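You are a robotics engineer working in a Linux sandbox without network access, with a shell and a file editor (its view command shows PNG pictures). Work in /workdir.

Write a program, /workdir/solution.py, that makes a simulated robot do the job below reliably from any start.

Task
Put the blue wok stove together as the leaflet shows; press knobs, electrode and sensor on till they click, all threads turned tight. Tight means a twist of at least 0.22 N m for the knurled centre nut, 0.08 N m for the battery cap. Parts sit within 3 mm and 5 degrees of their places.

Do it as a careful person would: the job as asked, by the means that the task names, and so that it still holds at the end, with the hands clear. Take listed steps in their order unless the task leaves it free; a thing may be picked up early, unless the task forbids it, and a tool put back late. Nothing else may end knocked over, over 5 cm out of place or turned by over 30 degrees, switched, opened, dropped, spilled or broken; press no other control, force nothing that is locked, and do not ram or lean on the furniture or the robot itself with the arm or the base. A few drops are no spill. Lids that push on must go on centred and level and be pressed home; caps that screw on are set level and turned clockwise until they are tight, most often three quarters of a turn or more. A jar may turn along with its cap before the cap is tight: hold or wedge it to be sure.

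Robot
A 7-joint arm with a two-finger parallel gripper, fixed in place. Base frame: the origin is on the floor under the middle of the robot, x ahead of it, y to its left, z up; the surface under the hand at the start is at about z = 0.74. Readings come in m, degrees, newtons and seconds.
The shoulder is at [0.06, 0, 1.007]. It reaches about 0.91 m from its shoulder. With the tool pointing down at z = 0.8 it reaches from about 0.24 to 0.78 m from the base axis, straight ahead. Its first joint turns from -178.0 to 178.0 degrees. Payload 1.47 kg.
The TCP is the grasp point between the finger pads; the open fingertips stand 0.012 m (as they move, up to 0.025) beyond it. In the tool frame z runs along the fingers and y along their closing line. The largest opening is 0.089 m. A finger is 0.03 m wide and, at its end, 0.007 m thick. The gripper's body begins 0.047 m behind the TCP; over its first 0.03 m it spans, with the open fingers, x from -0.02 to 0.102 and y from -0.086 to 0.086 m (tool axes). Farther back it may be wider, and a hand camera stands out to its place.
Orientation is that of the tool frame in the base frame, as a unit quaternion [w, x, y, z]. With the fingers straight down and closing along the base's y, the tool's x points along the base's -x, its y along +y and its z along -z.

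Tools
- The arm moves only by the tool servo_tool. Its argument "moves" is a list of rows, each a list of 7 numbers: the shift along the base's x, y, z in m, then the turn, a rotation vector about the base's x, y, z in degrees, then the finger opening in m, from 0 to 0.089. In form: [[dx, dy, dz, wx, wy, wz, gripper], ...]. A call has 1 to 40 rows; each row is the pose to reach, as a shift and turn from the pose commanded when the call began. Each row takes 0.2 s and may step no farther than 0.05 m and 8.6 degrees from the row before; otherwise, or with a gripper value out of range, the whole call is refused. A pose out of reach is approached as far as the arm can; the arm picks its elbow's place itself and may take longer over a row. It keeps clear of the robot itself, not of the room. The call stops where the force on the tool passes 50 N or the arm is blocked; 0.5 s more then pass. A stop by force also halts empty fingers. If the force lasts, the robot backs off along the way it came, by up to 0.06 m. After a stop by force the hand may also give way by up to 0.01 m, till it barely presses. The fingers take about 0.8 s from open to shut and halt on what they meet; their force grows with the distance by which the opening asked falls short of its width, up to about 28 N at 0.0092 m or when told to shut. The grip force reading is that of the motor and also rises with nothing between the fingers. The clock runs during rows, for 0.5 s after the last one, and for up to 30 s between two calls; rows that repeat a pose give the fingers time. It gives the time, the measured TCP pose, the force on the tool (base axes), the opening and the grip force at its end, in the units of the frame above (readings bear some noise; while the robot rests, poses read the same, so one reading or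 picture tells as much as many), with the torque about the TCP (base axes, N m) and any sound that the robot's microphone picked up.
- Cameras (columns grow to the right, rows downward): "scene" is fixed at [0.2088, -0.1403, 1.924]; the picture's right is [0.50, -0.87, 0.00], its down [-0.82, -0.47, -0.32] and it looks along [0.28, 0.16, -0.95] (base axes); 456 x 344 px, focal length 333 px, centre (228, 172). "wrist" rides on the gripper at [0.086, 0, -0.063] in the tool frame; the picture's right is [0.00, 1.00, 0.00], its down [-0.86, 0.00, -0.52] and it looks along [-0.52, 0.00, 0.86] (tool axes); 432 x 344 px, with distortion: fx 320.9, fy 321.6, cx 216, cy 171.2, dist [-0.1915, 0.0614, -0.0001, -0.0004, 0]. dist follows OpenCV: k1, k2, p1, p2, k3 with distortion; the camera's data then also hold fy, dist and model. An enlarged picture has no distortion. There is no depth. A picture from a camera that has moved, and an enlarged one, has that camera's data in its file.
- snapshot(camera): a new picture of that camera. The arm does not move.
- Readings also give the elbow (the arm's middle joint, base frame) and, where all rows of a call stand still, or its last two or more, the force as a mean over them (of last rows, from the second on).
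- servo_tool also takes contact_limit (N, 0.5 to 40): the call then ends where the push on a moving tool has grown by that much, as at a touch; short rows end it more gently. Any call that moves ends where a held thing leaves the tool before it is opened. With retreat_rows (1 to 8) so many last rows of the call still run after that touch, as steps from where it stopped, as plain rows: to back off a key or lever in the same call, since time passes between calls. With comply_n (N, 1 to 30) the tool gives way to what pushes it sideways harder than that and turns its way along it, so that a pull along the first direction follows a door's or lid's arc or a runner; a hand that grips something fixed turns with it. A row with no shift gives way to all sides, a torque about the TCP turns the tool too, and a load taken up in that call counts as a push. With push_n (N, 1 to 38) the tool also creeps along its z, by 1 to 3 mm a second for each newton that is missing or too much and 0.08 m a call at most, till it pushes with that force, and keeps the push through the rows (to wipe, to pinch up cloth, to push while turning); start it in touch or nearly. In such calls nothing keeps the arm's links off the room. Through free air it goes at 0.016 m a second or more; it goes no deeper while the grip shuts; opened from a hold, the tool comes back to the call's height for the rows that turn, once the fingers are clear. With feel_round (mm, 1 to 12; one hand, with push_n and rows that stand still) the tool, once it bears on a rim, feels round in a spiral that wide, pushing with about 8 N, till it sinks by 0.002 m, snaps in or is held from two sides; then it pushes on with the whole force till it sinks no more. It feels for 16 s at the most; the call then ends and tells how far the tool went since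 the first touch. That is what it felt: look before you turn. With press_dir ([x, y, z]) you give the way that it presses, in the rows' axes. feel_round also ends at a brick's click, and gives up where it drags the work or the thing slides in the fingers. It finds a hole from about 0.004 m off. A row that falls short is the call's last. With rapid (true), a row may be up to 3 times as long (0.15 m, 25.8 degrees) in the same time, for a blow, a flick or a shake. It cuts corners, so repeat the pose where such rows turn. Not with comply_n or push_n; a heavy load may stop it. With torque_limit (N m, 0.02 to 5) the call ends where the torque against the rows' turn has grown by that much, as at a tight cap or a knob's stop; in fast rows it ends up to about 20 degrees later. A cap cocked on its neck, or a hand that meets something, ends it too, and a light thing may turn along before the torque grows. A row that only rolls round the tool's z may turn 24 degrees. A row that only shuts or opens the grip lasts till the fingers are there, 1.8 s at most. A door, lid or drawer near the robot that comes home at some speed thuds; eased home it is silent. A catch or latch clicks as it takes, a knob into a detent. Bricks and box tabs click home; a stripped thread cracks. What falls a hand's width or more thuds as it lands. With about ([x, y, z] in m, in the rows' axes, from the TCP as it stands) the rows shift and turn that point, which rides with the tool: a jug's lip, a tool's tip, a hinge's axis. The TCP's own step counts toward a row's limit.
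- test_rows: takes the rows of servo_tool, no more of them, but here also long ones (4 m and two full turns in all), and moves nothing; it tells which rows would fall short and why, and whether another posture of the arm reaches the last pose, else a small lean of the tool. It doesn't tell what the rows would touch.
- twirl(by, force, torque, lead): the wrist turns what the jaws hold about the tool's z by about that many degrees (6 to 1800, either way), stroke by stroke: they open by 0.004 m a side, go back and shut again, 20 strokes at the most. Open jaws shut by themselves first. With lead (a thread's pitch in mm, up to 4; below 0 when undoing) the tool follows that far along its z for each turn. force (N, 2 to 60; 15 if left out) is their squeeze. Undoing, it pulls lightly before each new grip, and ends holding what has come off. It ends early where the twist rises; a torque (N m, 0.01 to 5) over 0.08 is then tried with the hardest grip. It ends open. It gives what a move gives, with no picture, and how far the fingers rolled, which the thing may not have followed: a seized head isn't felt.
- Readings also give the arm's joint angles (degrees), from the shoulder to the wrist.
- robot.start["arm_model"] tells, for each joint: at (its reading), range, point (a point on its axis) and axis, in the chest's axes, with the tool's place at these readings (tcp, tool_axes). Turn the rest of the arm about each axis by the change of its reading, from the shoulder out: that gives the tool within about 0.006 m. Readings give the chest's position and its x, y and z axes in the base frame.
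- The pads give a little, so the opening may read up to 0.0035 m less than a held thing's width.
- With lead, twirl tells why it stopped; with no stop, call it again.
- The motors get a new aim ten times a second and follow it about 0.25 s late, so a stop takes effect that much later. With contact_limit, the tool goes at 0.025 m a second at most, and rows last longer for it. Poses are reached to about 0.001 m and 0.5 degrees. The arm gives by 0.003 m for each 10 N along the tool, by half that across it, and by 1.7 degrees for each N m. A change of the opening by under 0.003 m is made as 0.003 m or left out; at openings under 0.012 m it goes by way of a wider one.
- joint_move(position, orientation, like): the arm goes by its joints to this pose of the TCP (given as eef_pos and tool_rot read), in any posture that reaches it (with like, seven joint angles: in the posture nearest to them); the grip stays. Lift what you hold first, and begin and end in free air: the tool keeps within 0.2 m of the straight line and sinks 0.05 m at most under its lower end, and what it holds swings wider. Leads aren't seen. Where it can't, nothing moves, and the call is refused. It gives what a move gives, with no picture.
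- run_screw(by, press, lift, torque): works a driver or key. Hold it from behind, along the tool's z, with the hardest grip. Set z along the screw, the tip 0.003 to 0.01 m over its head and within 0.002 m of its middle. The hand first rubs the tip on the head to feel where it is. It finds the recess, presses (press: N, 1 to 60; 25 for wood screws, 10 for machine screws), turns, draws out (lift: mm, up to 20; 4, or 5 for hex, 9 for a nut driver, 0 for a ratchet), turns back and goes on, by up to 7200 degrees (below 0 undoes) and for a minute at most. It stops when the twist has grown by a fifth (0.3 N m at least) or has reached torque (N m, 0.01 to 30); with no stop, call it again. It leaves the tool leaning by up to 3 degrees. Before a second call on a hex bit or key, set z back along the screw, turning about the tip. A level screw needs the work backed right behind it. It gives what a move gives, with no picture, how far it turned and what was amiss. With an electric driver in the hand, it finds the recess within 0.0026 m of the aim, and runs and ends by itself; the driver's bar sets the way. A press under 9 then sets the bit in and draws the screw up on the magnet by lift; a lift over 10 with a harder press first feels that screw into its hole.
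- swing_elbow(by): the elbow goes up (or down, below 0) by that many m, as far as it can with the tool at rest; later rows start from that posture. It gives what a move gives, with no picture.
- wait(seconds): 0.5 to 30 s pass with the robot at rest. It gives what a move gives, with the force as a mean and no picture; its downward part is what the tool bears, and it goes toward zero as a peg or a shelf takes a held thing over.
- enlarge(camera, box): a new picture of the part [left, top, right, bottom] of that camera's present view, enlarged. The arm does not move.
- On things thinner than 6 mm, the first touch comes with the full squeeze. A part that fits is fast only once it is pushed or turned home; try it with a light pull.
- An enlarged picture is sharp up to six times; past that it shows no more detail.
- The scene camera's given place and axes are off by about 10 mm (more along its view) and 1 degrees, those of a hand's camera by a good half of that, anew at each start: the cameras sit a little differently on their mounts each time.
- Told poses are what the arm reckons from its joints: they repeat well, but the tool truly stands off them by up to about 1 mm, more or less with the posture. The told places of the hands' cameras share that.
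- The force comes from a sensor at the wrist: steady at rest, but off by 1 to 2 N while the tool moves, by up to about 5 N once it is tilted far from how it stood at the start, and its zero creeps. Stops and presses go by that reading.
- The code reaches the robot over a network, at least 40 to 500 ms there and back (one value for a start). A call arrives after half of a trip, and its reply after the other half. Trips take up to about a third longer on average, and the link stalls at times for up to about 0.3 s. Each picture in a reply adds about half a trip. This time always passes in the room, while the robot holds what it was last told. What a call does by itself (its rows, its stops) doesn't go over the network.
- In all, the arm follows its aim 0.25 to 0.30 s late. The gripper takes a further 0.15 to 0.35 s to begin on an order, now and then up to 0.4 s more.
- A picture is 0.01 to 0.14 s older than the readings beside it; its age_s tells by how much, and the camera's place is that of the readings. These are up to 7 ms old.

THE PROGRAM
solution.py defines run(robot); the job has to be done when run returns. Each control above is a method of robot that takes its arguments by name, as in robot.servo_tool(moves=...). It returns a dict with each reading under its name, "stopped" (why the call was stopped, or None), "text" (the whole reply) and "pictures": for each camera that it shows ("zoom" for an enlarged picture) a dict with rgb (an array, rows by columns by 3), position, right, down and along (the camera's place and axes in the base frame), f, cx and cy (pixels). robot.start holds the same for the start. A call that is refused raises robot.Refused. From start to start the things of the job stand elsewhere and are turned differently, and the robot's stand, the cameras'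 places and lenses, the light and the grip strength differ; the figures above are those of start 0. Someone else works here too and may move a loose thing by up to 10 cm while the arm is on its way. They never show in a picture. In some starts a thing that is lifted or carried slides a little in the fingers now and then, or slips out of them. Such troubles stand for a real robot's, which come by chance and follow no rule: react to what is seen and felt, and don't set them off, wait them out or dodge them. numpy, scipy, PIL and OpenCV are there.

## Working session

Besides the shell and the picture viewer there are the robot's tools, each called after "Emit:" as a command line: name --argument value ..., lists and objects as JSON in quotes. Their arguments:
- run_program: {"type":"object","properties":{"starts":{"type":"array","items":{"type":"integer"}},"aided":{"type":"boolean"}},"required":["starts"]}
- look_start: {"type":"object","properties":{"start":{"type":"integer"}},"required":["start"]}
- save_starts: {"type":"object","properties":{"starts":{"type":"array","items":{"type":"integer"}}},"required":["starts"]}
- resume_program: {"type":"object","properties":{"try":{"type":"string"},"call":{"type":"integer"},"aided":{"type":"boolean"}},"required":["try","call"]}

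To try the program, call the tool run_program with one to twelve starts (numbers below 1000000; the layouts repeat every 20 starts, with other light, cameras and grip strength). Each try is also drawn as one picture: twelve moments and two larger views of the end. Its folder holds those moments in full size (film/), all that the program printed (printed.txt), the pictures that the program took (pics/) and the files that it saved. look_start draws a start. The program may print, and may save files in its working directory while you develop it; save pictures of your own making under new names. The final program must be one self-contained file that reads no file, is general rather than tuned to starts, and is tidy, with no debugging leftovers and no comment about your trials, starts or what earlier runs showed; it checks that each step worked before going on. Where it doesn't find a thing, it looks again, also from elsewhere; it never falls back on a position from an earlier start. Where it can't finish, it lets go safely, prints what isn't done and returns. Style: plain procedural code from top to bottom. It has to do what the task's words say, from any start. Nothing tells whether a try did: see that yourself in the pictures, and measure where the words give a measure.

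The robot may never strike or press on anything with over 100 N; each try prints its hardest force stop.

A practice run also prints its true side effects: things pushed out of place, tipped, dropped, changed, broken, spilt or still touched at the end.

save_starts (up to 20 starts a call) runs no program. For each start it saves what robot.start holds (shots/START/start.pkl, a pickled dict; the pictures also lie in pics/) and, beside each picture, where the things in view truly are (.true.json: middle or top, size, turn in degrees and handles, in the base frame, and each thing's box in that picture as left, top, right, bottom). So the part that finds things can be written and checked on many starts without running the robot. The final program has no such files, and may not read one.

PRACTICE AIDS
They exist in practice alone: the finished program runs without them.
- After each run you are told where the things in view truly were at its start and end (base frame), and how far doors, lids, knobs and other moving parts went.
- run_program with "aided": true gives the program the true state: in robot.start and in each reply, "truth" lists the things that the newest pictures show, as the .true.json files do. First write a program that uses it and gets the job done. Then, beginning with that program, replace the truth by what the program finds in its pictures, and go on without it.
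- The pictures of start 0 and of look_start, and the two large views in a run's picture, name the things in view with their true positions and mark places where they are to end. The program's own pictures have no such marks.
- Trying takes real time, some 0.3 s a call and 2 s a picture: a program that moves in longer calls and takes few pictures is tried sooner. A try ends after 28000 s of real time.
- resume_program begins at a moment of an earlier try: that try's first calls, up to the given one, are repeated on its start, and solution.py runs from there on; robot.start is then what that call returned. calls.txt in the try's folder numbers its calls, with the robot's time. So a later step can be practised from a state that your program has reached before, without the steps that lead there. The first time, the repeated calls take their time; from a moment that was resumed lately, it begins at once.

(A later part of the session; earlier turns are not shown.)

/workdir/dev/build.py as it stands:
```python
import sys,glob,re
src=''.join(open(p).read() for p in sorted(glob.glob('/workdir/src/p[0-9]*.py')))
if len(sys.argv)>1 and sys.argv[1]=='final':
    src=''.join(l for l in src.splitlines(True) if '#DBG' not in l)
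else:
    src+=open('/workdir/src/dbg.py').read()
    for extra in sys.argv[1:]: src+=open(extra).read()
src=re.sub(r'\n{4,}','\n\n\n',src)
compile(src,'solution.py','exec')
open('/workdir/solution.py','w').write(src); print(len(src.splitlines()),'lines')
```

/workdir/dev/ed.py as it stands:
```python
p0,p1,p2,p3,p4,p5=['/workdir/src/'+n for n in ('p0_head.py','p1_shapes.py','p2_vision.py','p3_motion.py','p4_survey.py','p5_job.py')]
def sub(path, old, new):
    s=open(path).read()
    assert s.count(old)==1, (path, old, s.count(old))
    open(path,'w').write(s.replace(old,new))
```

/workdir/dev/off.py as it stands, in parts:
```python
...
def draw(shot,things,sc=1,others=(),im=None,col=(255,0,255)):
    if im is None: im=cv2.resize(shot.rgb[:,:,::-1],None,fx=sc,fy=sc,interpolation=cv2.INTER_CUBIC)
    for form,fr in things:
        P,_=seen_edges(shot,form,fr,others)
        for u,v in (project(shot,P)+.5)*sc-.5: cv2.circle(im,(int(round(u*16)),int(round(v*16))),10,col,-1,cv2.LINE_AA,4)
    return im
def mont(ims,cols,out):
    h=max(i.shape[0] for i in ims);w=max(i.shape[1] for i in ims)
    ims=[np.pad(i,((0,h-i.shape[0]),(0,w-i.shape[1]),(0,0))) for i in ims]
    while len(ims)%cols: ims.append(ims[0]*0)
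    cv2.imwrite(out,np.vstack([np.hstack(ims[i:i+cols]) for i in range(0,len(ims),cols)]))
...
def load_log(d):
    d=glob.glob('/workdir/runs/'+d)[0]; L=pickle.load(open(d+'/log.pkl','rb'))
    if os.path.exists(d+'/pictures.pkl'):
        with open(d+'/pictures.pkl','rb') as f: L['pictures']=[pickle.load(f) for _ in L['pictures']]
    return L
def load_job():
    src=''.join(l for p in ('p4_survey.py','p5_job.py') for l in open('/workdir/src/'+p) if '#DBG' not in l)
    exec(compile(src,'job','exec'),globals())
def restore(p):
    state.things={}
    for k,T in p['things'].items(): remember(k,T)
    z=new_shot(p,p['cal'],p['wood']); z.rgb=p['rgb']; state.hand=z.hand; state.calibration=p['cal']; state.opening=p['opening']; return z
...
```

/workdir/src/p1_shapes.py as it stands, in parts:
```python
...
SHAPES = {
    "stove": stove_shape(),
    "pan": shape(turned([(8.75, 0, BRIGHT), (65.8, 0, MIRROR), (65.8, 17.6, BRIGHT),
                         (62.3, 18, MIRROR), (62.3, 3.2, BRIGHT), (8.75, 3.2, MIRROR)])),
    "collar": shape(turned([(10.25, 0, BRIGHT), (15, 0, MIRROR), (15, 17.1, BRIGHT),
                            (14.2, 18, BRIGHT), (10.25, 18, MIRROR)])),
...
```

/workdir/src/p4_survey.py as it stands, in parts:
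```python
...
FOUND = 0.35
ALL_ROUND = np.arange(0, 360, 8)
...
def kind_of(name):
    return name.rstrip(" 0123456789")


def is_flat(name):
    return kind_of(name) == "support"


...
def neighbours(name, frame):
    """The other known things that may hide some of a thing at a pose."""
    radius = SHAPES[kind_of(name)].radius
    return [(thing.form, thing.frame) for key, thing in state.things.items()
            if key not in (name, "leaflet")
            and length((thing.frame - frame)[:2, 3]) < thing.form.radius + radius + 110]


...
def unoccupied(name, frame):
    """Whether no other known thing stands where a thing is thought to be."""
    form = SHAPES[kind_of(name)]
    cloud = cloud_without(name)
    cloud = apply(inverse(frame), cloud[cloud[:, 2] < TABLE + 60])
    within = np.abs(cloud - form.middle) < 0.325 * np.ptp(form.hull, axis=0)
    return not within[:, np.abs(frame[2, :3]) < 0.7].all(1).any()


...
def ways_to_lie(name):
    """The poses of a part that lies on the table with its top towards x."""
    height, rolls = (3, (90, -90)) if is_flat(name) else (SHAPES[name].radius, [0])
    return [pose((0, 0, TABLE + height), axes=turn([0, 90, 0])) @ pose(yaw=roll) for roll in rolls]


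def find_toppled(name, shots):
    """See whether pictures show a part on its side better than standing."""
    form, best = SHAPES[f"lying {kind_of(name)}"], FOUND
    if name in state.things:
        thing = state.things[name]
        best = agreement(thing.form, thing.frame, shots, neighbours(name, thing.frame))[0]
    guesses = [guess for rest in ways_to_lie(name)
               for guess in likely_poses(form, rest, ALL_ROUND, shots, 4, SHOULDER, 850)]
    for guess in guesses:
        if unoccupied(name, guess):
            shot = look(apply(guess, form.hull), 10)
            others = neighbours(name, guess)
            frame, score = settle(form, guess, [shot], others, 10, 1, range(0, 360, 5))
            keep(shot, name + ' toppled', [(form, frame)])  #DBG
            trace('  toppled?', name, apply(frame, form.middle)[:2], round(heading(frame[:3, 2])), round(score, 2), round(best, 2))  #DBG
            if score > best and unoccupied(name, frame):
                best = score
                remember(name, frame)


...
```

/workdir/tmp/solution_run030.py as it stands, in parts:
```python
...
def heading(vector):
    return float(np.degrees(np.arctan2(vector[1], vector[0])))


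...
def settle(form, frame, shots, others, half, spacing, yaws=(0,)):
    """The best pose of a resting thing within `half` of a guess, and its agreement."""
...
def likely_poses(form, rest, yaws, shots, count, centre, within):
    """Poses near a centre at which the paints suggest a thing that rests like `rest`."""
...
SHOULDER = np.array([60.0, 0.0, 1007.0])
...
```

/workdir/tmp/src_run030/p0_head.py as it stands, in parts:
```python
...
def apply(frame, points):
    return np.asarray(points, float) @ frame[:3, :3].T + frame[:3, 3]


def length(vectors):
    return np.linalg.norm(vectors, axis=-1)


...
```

```bash
cd /workdir && cat src/p2_vision.py | sed -n 150,387p; cat dev/off.py; cat src/dbg.py | cut -c1-170; ls runs/033_start1 | head -30
```

```text
def outlines(form, eye):
    """Points and tangents where the turned walls of a thing curve away from an eye."""
    found = [np.zeros((0, 6))]
    for body in form.solids:
        radius, height, out, up = body.walls.T
        offset = eye - body.frame[:3, 3]
        cosine = (radius - up / out * (offset[2] - height)) / max(length(offset[:2]), 1e-6)
        for side in (-1, 1):
            angle = np.arctan2(offset[1], offset[0]) + side * np.arccos(np.clip(cosine, -1, 1))
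            c, s = np.cos(angle), np.sin(angle)
            points = np.c_[radius * c, radius * s, height] + body.frame[:3, 3]
            found.append(np.c_[points, -up * c, -up * s, out][np.abs(cosine) < 0.9])
    return np.vstack(found)


def seen_edges(shot, form, frame, others):
    """The edge points of a thing that a picture shows, and their normals in the picture."""
    edges = np.vstack([form.edges, outlines(form, apply(inverse(frame), shot.camera[:3, 3]))])
    points = apply(frame, edges[:, :3])
    tangents = project(shot, points + 0.1 * edges[:, 3:] @ frame[:3, :3].T) - project(shot, points)
    shown = visible(shot, points, [(form, frame), *others]) & (length(tangents) > 1e-3)
    tangents = tangents[shown] / length(tangents[shown])[:, None]
    return points[shown], tangents[:, ::-1] * [1, -1]


def seen_skin(shot, form, frame, others, most=150):
    """Some painted points of a thing that a picture shows, and their paints."""
    points, normals = apply(frame, form.skin[:, :3]), form.skin[:, 3:6] @ frame[:3, :3].T
    rays = shot.camera[:3, 3] - points
    facing = np.flatnonzero((form.skin[:, 6] != MIRROR) & in_picture(shot, project(shot, points))
                            & ((rays * normals).sum(1) > 0.25 * length(rays)))
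    facing = facing[some(len(facing), most)]
    facing = facing[visible(shot, points[facing], [(form, frame), *others])]
    return points[facing], form.skin[facing, 6].astype(int)


def some(count, most):
    """At most so many indices, spread evenly but not regularly over a range."""
    return np.sort(np.argsort(np.arange(count) * 0.6180339887 % 1)[:most])


def edge_peaks(shot, pixels, normals, reach):
    """Offsets and strengths of the picture's edges along the normals through some pixels."""
    offsets = np.arange(-reach - 1, reach + 1.01, 0.5)
    lines = pixels[:, None] + normals[:, None] * offsets[:, None]
    aside = (normals[:, ::-1] * [1.2, -1.2])[:, None]
    profile = sum(sample(shot.soft, lines + k * aside) for k in (-1, 0, 1)) / 3
    slope = length(profile[:, 2:] - profile[:, :-2])
    before, here, after = slope[:, :-2], slope[:, 1:-1], slope[:, 2:]
    bend = np.minimum(before - 2 * here + after, -1e-6)
    strength = here ** 2 / (here ** 2 + (3 + 3 * shot.noise) ** 2)
    return (offsets[2:-2] + np.clip(0.25 * (before - after) / bend, -0.5, 0.5),
            np.where((here >= before) & (here > after), strength ** 2, 0))


def pixel_rates(shot, points, normals, frame):
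    """How fast points cross their edges in a picture as they move by each step of a frame."""
    seen = apply(inverse(shot.camera), points)
    push = np.c_[normals, -(normals * seen[:, :2]).sum(1) / seen[:, 2]] * shot.f / seen[:, 2:]
    push = push @ shot.camera[:3, :3].T @ frame[:3, :3]
    return np.c_[push, np.radians(np.cross(apply(inverse(frame), points), push))]


def fit(form, frame, shots, freedom, others=(), pivot=None, reaches=(5, 3, 2), camera_freedom=0):
    """Move a thing until its edges lie on those of the pictures.

    `freedom` tells how far it may be expected to shift along and turn about the axes of `pivot`.
    With `camera_freedom` the camera is moved on its mount as well.
    """
    pivot = frame if pivot is None else pivot
    scale = np.r_[freedom, np.zeros(6) + camera_freedom]
    total = np.zeros(12)
    for reach in reaches:
        rates, offsets, strengths = [], [], []
        for shot in shots:
            points, normals = seen_edges(shot, form, frame, others)
            if len(points):
                where, strength = edge_peaks(shot, project(shot, points), normals, reach)
                rates.append(np.c_[pixel_rates(shot, points, normals, pivot),
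                                   -pixel_rates(shot, points, normals, shot.camera)] * scale)
                offsets.append(where)
                strengths.append(strength)
        if not rates:
            break
        rates, offsets, strengths = np.vstack(rates), np.vstack(offsets), np.vstack(strengths)
        change = np.zeros(12)
        for blur in np.repeat(np.geomspace(reach * 0.6, max(0.7, reach * 0.3), 4), 3):
            weights = strengths * np.exp(-0.5 * ((offsets - (rates @ change)[:, None]) / blur) ** 2)
            targets = (weights * offsets).sum(1) / (weights.sum(1) + 1e-9)
            trust = weights.sum(1) / (weights.sum(1) + 0.25) / 4
            change = np.linalg.solve((rates.T * trust) @ rates + np.eye(12),
                                     rates.T @ (trust * targets) - total)
        total += change
        moved = pivot @ step((change * scale)[:6])
        frame, pivot = moved @ inverse(pivot) @ frame, moved
        for shot in shots if np.any(camera_freedom) else ():
            shot.camera = shot.camera @ step((change * scale)[6:])
    return frame


def agreement(form, frame, shots, others=(), shifts=np.zeros((1, 3))):
    """How well the pictures show a thing's edges and paint, from 0 to 1, for each shift of it."""
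    edge_sum, paint_sum = np.zeros((2, len(shifts)))
    edge_count = paint_count = 0
    for shot in shots:
        points, normals = seen_edges(shot, form, frame, others)
        if len(points):
            chosen = some(len(points), 160)
            pixels = project(shot, points[chosen] + shifts[:, None])
            nx, ny = normals[chosen].T
            along = (sample(shot.grain, pixels) * np.c_[nx * nx - ny * ny, 2 * nx * ny]).sum(-1)
            edge_sum += (along * in_picture(shot, pixels)).mean(1) * len(points)
            edge_count += len(points)
        points, paints = seen_skin(shot, form, frame, others)
        if len(points):
            u, v = np.moveaxis(np.clip(np.round(project(shot, points + shifts[:, None])),
                                       0, shot.size - 1).astype(int), -1, 0)
            paint_sum += shot.paints[paints, v, u].sum(1) / 255
            paint_count += len(points)
    edges = np.maximum(edge_sum / (edge_count + 4), 0)
    return edges * (0.25 + 0.75 * (paint_sum + 1) / (paint_count + 2))


def best_pose(form, frames, shots, others, shifts):
    """Of some poses, each tried with all the shifts, the one that agrees best."""
    scores = np.array([agreement(form, frame, shots, others, shifts) for frame in frames])
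    which, shift = np.unravel_index(scores.argmax(), scores.shape)
    return pose(shifts[shift]) @ frames[which]


def showing(shots, form, frame):
    """Those of the pictures that have some of a thing in them."""
    points = apply(frame, form.hull[some(len(form.hull), 40)])
    return [shot for shot in shots if in_picture(shot, project(shot, points)).any()]


def settle(form, frame, shots, others, half, spacing, yaws=(0,)):
    """The best pose of a resting thing within `half` of a guess, and its agreement."""
    shots = showing(shots, form, frame)
    place = apply(frame, form.middle)
    turned_frames = [pose(place, yaw) @ pose(-place) @ frame for yaw in yaws]
    shifts = grid(spread(half, spacing), spread(half, spacing), [0])
    frame = best_pose(form, turned_frames, shots, others, shifts)
    frame = fit(form, frame, shots, (4, 4, 0, 0, 0, 3 * (len(yaws) > 1)), others,
                pose(apply(frame, form.middle)))
    return frame, float(agreement(form, frame, shots, others)[0])


# ---------------------------------------------------------------------------------------------
# Searching the table
# ---------------------------------------------------------------------------------------------

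MAP_CORNER = np.array([-600.0, -1000.0])
MAP_SPAN = np.array([1700.0, 2000.0])


def clear_of_fingers(shot):
    mask = np.ones(shot.size[::-1], np.uint8)
    for box in finger_boxes(shot.opening):
        pixels = project(shot, apply(shot.hand, grid(*box.T)))
        cv2.fillConvexPoly(mask, cv2.convexHull(np.clip(pixels, -9999, 9999).astype(np.int32)), 0)
    return mask


def paint_map(shots, paint, height, cell):
    """A map of where some picture shows a paint, if that paint lies at the given height."""
    size = tuple(int(n) for n in MAP_SPAN / cell)
    found = np.zeros(size[::-1], np.uint8)
    for shot in shots:
        corners = shot.camera[:2, 3] + grid((0, 50), (0, 50))
        pixels = project(shot, np.c_[corners, np.full(4, height)])
        cells = (corners - MAP_CORNER) / cell
        warp = cv2.getPerspectiveTransform(np.float32(pixels), np.float32(cells))
        seen = cv2.warpPerspective(shot.paints[paint] * clear_of_fingers(shot), warp, size)
        found = np.maximum(found, seen)
    return found.astype(np.float32) / 255


def stamp(cells, size):
    """A kernel that sums a map over some offsets from its middle."""
    kernel = np.zeros((2 * size + 1, 2 * size + 1), np.float32)
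    u, v = np.round(cells[:, :2]).astype(int).T + size
    np.add.at(kernel, (v, u), 1)
    return kernel


def best_matches(terms, cell, yaws, count, centre, within):
    """Level poses near a centre at which the sum of some maps' means over some points peaks."""
    size = int(max(length(points[:, :2]).max() for _, points in terms) / cell) + 2
    best, best_yaws = np.full((2, *terms[0][0].shape), -np.inf, np.float32)
    for yaw in yaws:
        to_cells = turn([0, 0, -yaw])[:2, :2] / cell
        score = sum(cv2.filter2D(found, -1, stamp(points[:, :2] @ to_cells, size)) / len(points)
                    for found, points in terms)
        best_yaws[score > best] = yaw
        best = np.maximum(best, score)
    best = cv2.GaussianBlur(best, (0, 0), 1)
    places = np.dstack(np.indices(best.shape)[::-1]) * cell + MAP_CORNER
    best[length(places - centre[:2]) > within] = 0
    poses = []
    while len(poses) < count and best.max() > 0.3:
        v, u = np.unravel_index(best.argmax(), best.shape)
        poses.append(pose((*places[v, u], 0), float(best_yaws[v, u])))
        cv2.circle(best, (int(u), int(v)), min(size - 3, 16), 0, -1)
    return poses


def likely_poses(form, rest, yaws, shots, count, centre, within):
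    """Poses near a centre at which the paints suggest a thing that rests like `rest`."""
    cell = 2.0 if len(yaws) == 1 or form.radius < 65 else 4.0
    rest = pose((*-apply(rest, form.middle)[:2], 0)) @ rest
    tops = form.skin[(form.skin[:, 3:6] @ rest[2, :3] > 0.5) & (form.skin[:, 6] != MIRROR)]
    points = apply(rest, tops[:, :3])
    layers = np.c_[tops[:, 6], np.round(points[:, 2] / 12)]
    terms, own_paint = [], 0
    for layer in np.unique(layers, axis=0):
        among = (layers == layer).all(1)
        found = paint_map(shots, int(layer[0]), points[among, 2].mean(), cell) * among.mean()
        terms.append((found, points[among]))
        own_paint = own_paint + found

    hull = apply(rest, form.hull)
    size = int((length(hull[:, :2]).max() + 14) / cell)
    gaps = cv2.distanceTransform(np.uint8(stamp(hull / cell, size) == 0), cv2.DIST_L2, 5) * cell
    border = (np.argwhere((gaps > 7) & (gaps < 12))[:, ::-1] - size) * cell
    terms.append((0.4 * (paint_map(shots, WOOD, TABLE, cell) - own_paint), border))
    return [place @ rest for place in best_matches(terms, cell, yaws, count, centre, within)]


def likely_leaflet_poses(shots, yaws, centre, within):
    """The leaflet's foot is a stretch where the wood ends at something pale."""
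    wood = paint_map(shots, WOOD, TABLE, 4)
    pale = np.maximum(paint_map(shots, BRIGHT, TABLE, 4), paint_map(shots, GREY, TABLE, 4))
    terms = [(0.5 * wood, grid((-4, -8, -12, -16), spread(208, 4))),
             (0.5 * (pale - wood), grid((4, 8, 12, 16), spread(208, 4))),
             (0.3 * (wood - pale), grid((4, 8, 12), (-232, -224, 224, 232)))]
    return [raised(place, TABLE) for place in best_matches(terms, 4, yaws, 4, centre, within)]

"""offline harness"""
import pickle,glob,sys,time,os
def load_src(*parts):
    src=''.join(open('/workdir/src/'+p).read() for p in parts)
    exec(compile(src,'src','exec'),globals())
load_src(*[os.path.basename(p) for p in sorted(glob.glob('/workdir/src/p[0-3]*.py'))])
np.set_printoptions(precision=2,suppress=True,linewidth=170)
if 'paint_odds' not in globals():
    def paint_odds(soft): return None
NAMES={'wok stove body':'stove','drip pan':'pan','air collar':'collar','burner body':'burner','large flame ring':'large ring','small flame ring':'small ring','burner cap':'burner cap','wind shield':'shield','igniter battery':'battery','pan support':'support','knurled centre nut':'nut','spark electrode':'electrode','flame sensor':'sensor','battery cap':'battery cap','valve knob':'knob'}
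def true_pose(t):
    k=NAMES[t['name']]; c=np.array(t['centre'])*1000; z=t['foot_top_z'][0]*1000
    if k=='stove': return pose((*(c+26*towards(t['yaw']+90))[:2],z),t['yaw']+90)
    if k=='support': return pose((*(c+16.6*towards(t['yaw']))[:2],z),t['yaw'])
    return pose((*c[:2],z),0)
def survey_log(s):
    L=pickle.load(open(glob.glob('/workdir/runs/01[01]_start%d/log.pkl'%s)[0],'rb'))
    T={}
    for l in L:
        for t in l['truth'] or []: T[(t['name'],tuple(t['centre']))]=t
    return L,[(NAMES[t['name']],true_pose(t)) for t in T.values() if t['name'] in NAMES]
def log_shot(l,cal=np.eye(4),wood=np.array([4.77,.26,0.])):
    l['pic']['opening']=l['width']*1000; s=new_shot(l['pic'],cal,wood); s.rgb=l['pic']['rgb']; return s
def draw(shot,things,sc=1,others=(),im=None,col=(255,0,255)):
    if im is None: im=cv2.resize(shot.rgb[:,:,::-1],None,fx=sc,fy=sc,interpolation=cv2.INTER_CUBIC)
    for form,fr in things:
        P,_=seen_edges(shot,form,fr,others)
        for u,v in (project(shot,P)+.5)*sc-.5: cv2.circle(im,(int(round(u*16)),int(round(v*16))),10,col,-1,cv2.LINE_AA,4)
    return im
def mont(ims,cols,out):
    h=max(i.shape[0] for i in ims);w=max(i.shape[1] for i in ims)
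    ims=[np.pad(i,((0,h-i.shape[0]),(0,w-i.shape[1]),(0,0))) for i in ims]
    while len(ims)%cols: ims.append(ims[0]*0)
    cv2.imwrite(out,np.vstack([np.hstack(ims[i:i+cols]) for i in range(0,len(ims),cols)]))
def vec(T): return np.r_[T[:3,3],Rotation.from_matrix(T[:3,:3]).as_rotvec(degrees=True)]

def load_log(d):
    d=glob.glob('/workdir/runs/'+d)[0]; L=pickle.load(open(d+'/log.pkl','rb'))
    if os.path.exists(d+'/pictures.pkl'):
        with open(d+'/pictures.pkl','rb') as f: L['pictures']=[pickle.load(f) for _ in L['pictures']]
    return L
def load_job():
    src=''.join(l for p in ('p4_survey.py','p5_job.py') for l in open('/workdir/src/'+p) if '#DBG' not in l)
    exec(compile(src,'job','exec'),globals())
def restore(p):
    state.things={}
    for k,T in p['things'].items(): remember(k,T)
    z=new_shot(p,p['cal'],p['wood']); z.rgb=p['rgb']; state.hand=z.hand; state.calibration=p['cal']; state.opening=p['opening']; return z
def truth_of(p,name,frame):
    mid=apply(frame,SHAPES[kind_of(name)].middle)
    c=[t for t in p['truth'] or [] if NAMES.get(t['name'])==kind_of(name)]
    if not c: return None,None
    t=min(c,key=lambda t: length(np.array(t['centre'])*1000-mid)); return np.array(t['centre'])*1000,t['tilt']


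# ---- debugging (not part of the final program)
import pickle, time, resource
np.set_printoptions(precision=2, suppress=True, linewidth=200)
_LOG = dict(pictures=[], kept=[], lines=[])
_TRUE = {'wok stove body': 'stove', 'drip pan': 'pan', 'air collar': 'collar', 'burner body': 'burner', 'large flame ring': 'large ring', 'small flame ring': 'small ring'
def vec(T): return np.r_[T[:3, 3], Rotation.from_matrix(T[:3, :3]).as_rotvec(degrees=True)]
def trace(*a):
    with open('trace.txt', 'a') as f: print(*a, file=f)
def log_call(r):
    import sys
    f = sys._getframe(2); who = []
    while f and len(who) < 5: who.append(f.f_code.co_name); f = f.f_back
    with open('replies.txt', 'a') as o: print(r['clock'], '<'.join(w for w in who if w not in ('follow', 'move')), np.round(vec(state.hand)[:3] - [0, 0, TABLE], 1), round
def record(picture):
    _LOG['pictures'].append(None)
    with open('pictures.pkl', 'ab') as f: f.write(pickle.dumps(dict(picture, truth=state.truth, cal=state.calibration, wood=getattr(state, 'wood', None), things={k: t.fra
def keep(shot, label, things):
    _LOG['kept'].append((len(_LOG['pictures']) - 1, label, [([k for k, v in SHAPES.items() if v is f][0], T) for f, T in things]))
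def truth_gap(name, frame):
    mid = apply(frame, SHAPES[kind_of(name)].middle)
    c = [t for t in state.truth or [] if _TRUE.get(t['name']) == kind_of(name)]
    if not c: return ''
    t = min(c, key=lambda t: length(np.array(t['centre']) * 1000 - mid))
    return 'TRUE %s tilt %s z %s' % (np.array(t['centre']) * 1000 - mid, t['tilt'], [round(z * 1000 - TABLE) for z in t['foot_top_z']])
class Stop(Exception): pass
def peek(name):
    if state.truth is None: return ''
    r = state.robot.snapshot(camera='scene')
    return [(np.round(np.array(t['centre']) * 1000 - [0, 0, TABLE]), 'tilt', t['tilt']) for t in r.get('truth') or [] if _TRUE.get(t['name']) == kind_of(name)]
def finale():
    if state.truth is None or 'stove' not in state.things: return
    stove = state.things['stove'].frame
    swing(viewpoint(apply(stove, [-35, 0, 50]), 400, bearing(stove[:3, 3]) + 180, 20))
    T = {(t['name'], tuple(t['centre'])): t for cam in ('scene', 'wrist') for t in state.robot.snapshot(camera=cam).get('truth') or []}.values()
    c = [np.array(t['centre']) * 1000 for t in T if t['name'] == 'wok stove body'][0]
    frame = pose((*(c + 26 * stove[:3, 0])[:2], TABLE), heading(stove[:3, 0]))
    out = []
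    for name, place in PLACES.items():
        mid = apply(frame @ place, SHAPES[kind_of(name)].middle)
        c = [t for t in T if _TRUE.get(t['name']) == kind_of(name)]
        if not c: out.append(name + ':?'); continue
        t = min(c, key=lambda t: length(np.array(t['centre']) * 1000 - mid))
        d = np.array(t['centre']) * 1000 - mid
        if length(d) > 1.9 or t['tilt'] > 1: out.append('%s:%s/%s' % (name, np.round(d, 1).tolist(), t['tilt']))
    trace('FINAL', ' '.join(out))
_run = run
def run(robot):
    import traceback
    try: _run(robot)
    except Stop as e:
        trace('STOP', e); print('STOP', e)
    except Exception:
        trace(traceback.format_exc()); print('CRASH', traceback.format_exc()[-600:])
    finally:
        trace('END', state.reply['clock'], 'cpu', round(time.process_time()), 'MB', resource.getrusage(0).ru_maxrss // 1024)
        pickle.dump(_LOG, open('log.pkl', 'wb'))
calls.txt
film
film.png
log.pkl
pics
pictures.pkl
printed.txt
replies.txt
solution.py
trace.txt
```

```bash
cd /workdir && cat > tmp/t1.py <<'E'
exec(open('/workdir/dev/off.py').read()); load_job()
ims=[]
for run,near in (('033_start1',(503,208)),('033_start2',(303,-403))):
    L=load_log(run); seen=0
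    for i,label,th in L['kept']:
        if 'toppled' in label:
            T=th[0][1]; m=apply(T,SHAPES[th[0][0]].middle)
            if length(m[:2]-near)<45 and seen<3:
                p=L['pictures'][i]; z=restore(p); seen+=1
                ims.append(draw(z,[(SHAPES[th[0][0]],T)],1)); print(run,i,m,[ (t['centre'],t['yaw'],t['tilt']) for t in p['truth'] if t['name']=='pan support'])
mont(ims,3,'tmp/a.png')
E
python3 tmp/t1.py; grep -n "support" src/p1_shapes.py src/p0_head.py; sed -n '/^def support_shape/,/^def /p' src/p1_shapes.py
```

```text
033_start1 44 [525.65 234.27 743.  ] [([0.503, 0.208, 0.743], 39.0, 90), ([0.742, -0.398, 0.803], -28.0, 0), ([0.725, -0.43, 0.803], -28.0, 0), ([0.708, -0.462, 0.803], -28.0, 0)]
033_start1 47 [528.11 231.23 743.  ] [([0.503, 0.208, 0.743], 39.0, 90), ([0.742, -0.398, 0.803], -28.0, 0), ([0.725, -0.43, 0.803], -28.0, 0), ([0.708, -0.462, 0.803], -28.0, 0)]
033_start1 48 [499.9  180.92 743.  ] [([0.503, 0.208, 0.743], 39.0, 90), ([0.742, -0.398, 0.803], -28.0, 0), ([0.725, -0.43, 0.803], -28.0, 0), ([0.708, -0.462, 0.803], -28.0, 0)]
033_start2 67 [ 268.22 -400.44  743.  ] [([0.303, -0.403, 0.743], -177.0, 90), ([0.294, -0.705, 0.803], -45.0, 0), ([0.268, -0.731, 0.803], -45.0, 0), ([0.242, -0.756, 0.803], -45.0, 0)]
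033_start2 173 [ 268.27 -400.42  743.  ] [([0.303, -0.403, 0.743], -177.0, 90), ([0.294, -0.705, 0.803], -45.0, 0), ([0.268, -0.731, 0.803], -45.0, 0), ([0.242, -0.756, 0.803], -45.0, 0)]
src/p1_shapes.py:203:    "support": shape(extruded([(-10, 0), (10, 0), (10, 77.5), (27, 95.5), (27, 101), (24, 102.7),
src/p1_shapes.py:224:# A support that has fallen flat is held by its leg, and so counts as a kind of its own.
src/p1_shapes.py:225:FALLEN = "fallen support"
src/p1_shapes.py:226:SHAPES[FALLEN] = SHAPES["lying support"] = SHAPES["support"]
```

View /workdir/tmp/a.png

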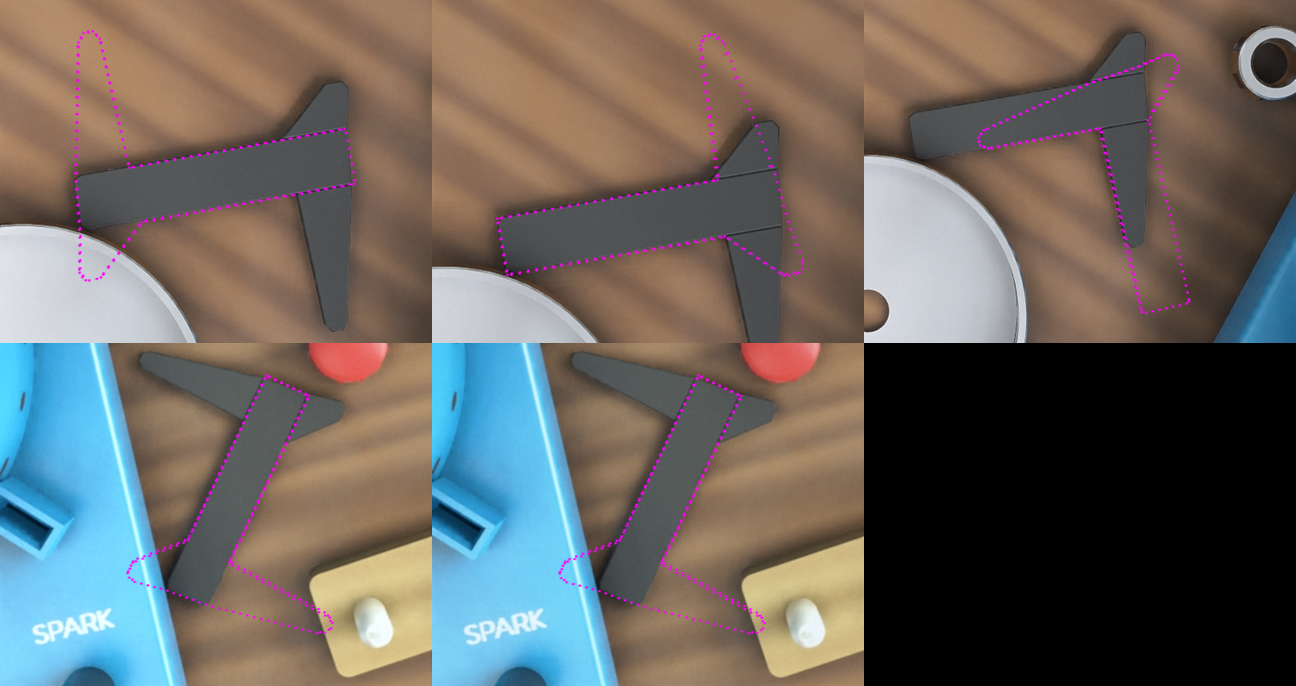

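```bash
cd /workdir && cat > tmp/t2.py <<'E'
exec(open('/workdir/dev/off.py').read()); load_job()
for run,near,k in (('033_start1',(503,208),44),('033_start2',(303,-403),67)):
    L=load_log(run)
    first=min(i for i,l,_ in L['kept'] if 'toppled' in l)
    shots=[restore(L['pictures'][i]) for i in range(first-4,first)]
    close=restore(L['pictures'][k]); name='support 1'; form=SHAPES['support']
    for rest in ways_to_lie(name):
        for g in likely_poses(form,rest,ALL_ROUND,shots,4,SHOULDER,850):
            m=apply(g,form.middle)
            if length(m[:2]-near)<50:
                f,s=settle(form,g,[close],neighbours(name,g),10,1,range(0,360,5))
                print(run,m[:2],round(heading(g[:3,2])),'unoccupied',unoccupied(name,g),'->',apply(f,form.middle)[:2],round(s,2))
E
python3 tmp/t2.py; grep -h "toppled?" runs/02[0-9]_*/trace.txt | awk '{print $(NF-1)}' | sort -n | uniq -c | tr '\n' ' '; cat tmp/exp4.py
```

```text
033_start1 [504. 210.] -48 unoccupied False -> [501.87 210.41] 0.68
033_start1 [526. 234.] 136 unoccupied True -> [525.65 234.27] 0.3
033_start1 [528. 230.] -56 unoccupied True -> [528.09 231.28] 0.34
033_start1 [502. 186.] 48 unoccupied True -> [499.75 180.82] 0.27
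033_start1 [498. 218.] 128 unoccupied False -> [499.95 212.77] 0.38
033_start2 [ 272. -404.] -80 unoccupied False -> [ 268.44 -404.28] 0.31
033_start2 [ 302. -402.] -88 unoccupied False -> [ 301.89 -402.  ] 0.67
      3 0.0       8 0.01      56 0.02      43 0.03      22 0.04      14 0.05       9 0.06      10 0.07       6 0.08       1 0.09       8 0.1       7 0.11       8 0.12       3 0.13       2 0.14       6 0.15       7 0.16       5 0.17       9 0.18       5 0.19       9 0.2       6 0.21       4 0.22       3 0.23       5 0.24       6 0.25       4 0.26       1 0.27       1 0.28       2 0.29       7 0.3       2 0.31       7 0.32       2 0.33       2 0.34       4 0.35       1 0.37       1 0.38       3 0.39       1 0.41       1 0.43       2 0.45       1 0.46       1 0.47       2 0.5       1 0.51       1 0.53       2 0.54       1 0.56       1 0.61       1 0.62       1 0.64       1 0.65       1 0.66       2 0.68 
def run(robot):
    import traceback
    try:
        start_up(robot); look_over_table()
        rng = np.random.default_rng(int(abs(state.things['stove'].frame[0, 3]) * 100))
        for name in ['battery', 'sensor', 'electrode']:
            trace('==', name, state.reply['clock'])
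            spot = free_spots(name)[0]
            hands = plan(name, spot, cants=(0, 3, -3, 5, -5))
            if hands and grasp(name, hands[0]) and comes_free(35, 15) and still_held(name):
                if name == 'battery':
                    move(raised(state.hand, 30)); 
                else:
                    yaw = bearing(spot[:3, 3]) + 180 + rng.uniform(-100, 100)
                    travel(pose(spot[:3, 3] + [0, 0, 110], axes=hand_axes(yaw, 0)), name)
                    move(pose(spot[:3, 3] + [0, 0, 55], axes=hand_axes(yaw, 58)), 10)
                state.things[name].frame = state.hand @ state.in_hand
                set_opening(60); note(robot.wait(seconds=2)); lose_sight_of(name)
            if not any(fit_part(name) for _ in range(6)): trace('FAILED', name); state.things.pop(name, None); continue
            state.fitted.append(name)
        withdraw()
    except Stop as e: trace('STOP', e)
    except Exception: trace(traceback.format_exc())
    trace('END', state.reply['clock'], 'cpu', round(time.process_time()))
    pickle.dump(_LOG, open('log.pkl', 'wb'))
```

```bash
cd /workdir && cat > tmp/e.py <<'E'
exec(open('/workdir/dev/ed.py').read())
sub(p4,'''    """Whether no other known thing stands where a thing is thought to be."""
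    form = SHAPES[kind_of(name)]
''','''    """Whether no other known thing stands where a thing is thought to be.

    A support fills too little of its box for this to tell.
    """
    form = SHAPES[kind_of(name)]
''')
sub(p4,'''    return not within[:, np.abs(frame[2, :3]) < 0.7].all(1).any()''','''    return is_flat(name) or not within[:, np.abs(frame[2, :3]) < 0.7].all(1).any()''')
sub(p4,'''    form, best = SHAPES[f"lying {kind_of(name)}"], FOUND
''','''    form, best = SHAPES[f"lying {kind_of(name)}"], 0.5 if is_flat(name) else FOUND
''')
E
python3 tmp/e.py && python3 dev/build.py tmp/exp7.py && grep -n "" runs/033_start13/trace.txt | awk '/== support 3/{f=1} f' | grep "LOST\|toppled?.* 0\.[3-9][0-9]* 0\.[0-9]*$" | cut -c1-330; grep "LOST support 3" runs/033_start0/trace.txt runs/033_start19/trace.txt | cut -c1-400
```

```text
2147 lines
128:  LOST support 3 [671.13 368.22 790.22] [(array([ 706., -295.,   63.]), 'tilt', 0), (array([722., 363.,  21.]), 'tilt', 57), (array([597., 107.,  91.]), 'tilt', 0), (array([593., -30.,  91.]), 'tilt', 0)]
148:  toppled? support 3 [236.13 133.03] 103 0.3 0.35
runs/033_start0/trace.txt:  LOST support 3 [ 364.04 -241.77  745.04] [(array([628.,  98.,  91.]), 'tilt', 0), (array([629., -38.,  91.]), 'tilt', 0), (array([ 394., -257.,   42.]), 'tilt', 39), (array([ 616., -444.,   63.]), 'tilt', 0)]
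runs/033_start19/trace.txt:  LOST support 3 [497.07 -94.69 746.32] [(array([394.,  34.,  91.]), 'tilt', 0), (array([403., 170.,  91.]), 'tilt', 0), (array([479., -65.,  43.]), 'tilt', 36), (array([ 621., -367.,   63.]), 'tilt', 0)]
```

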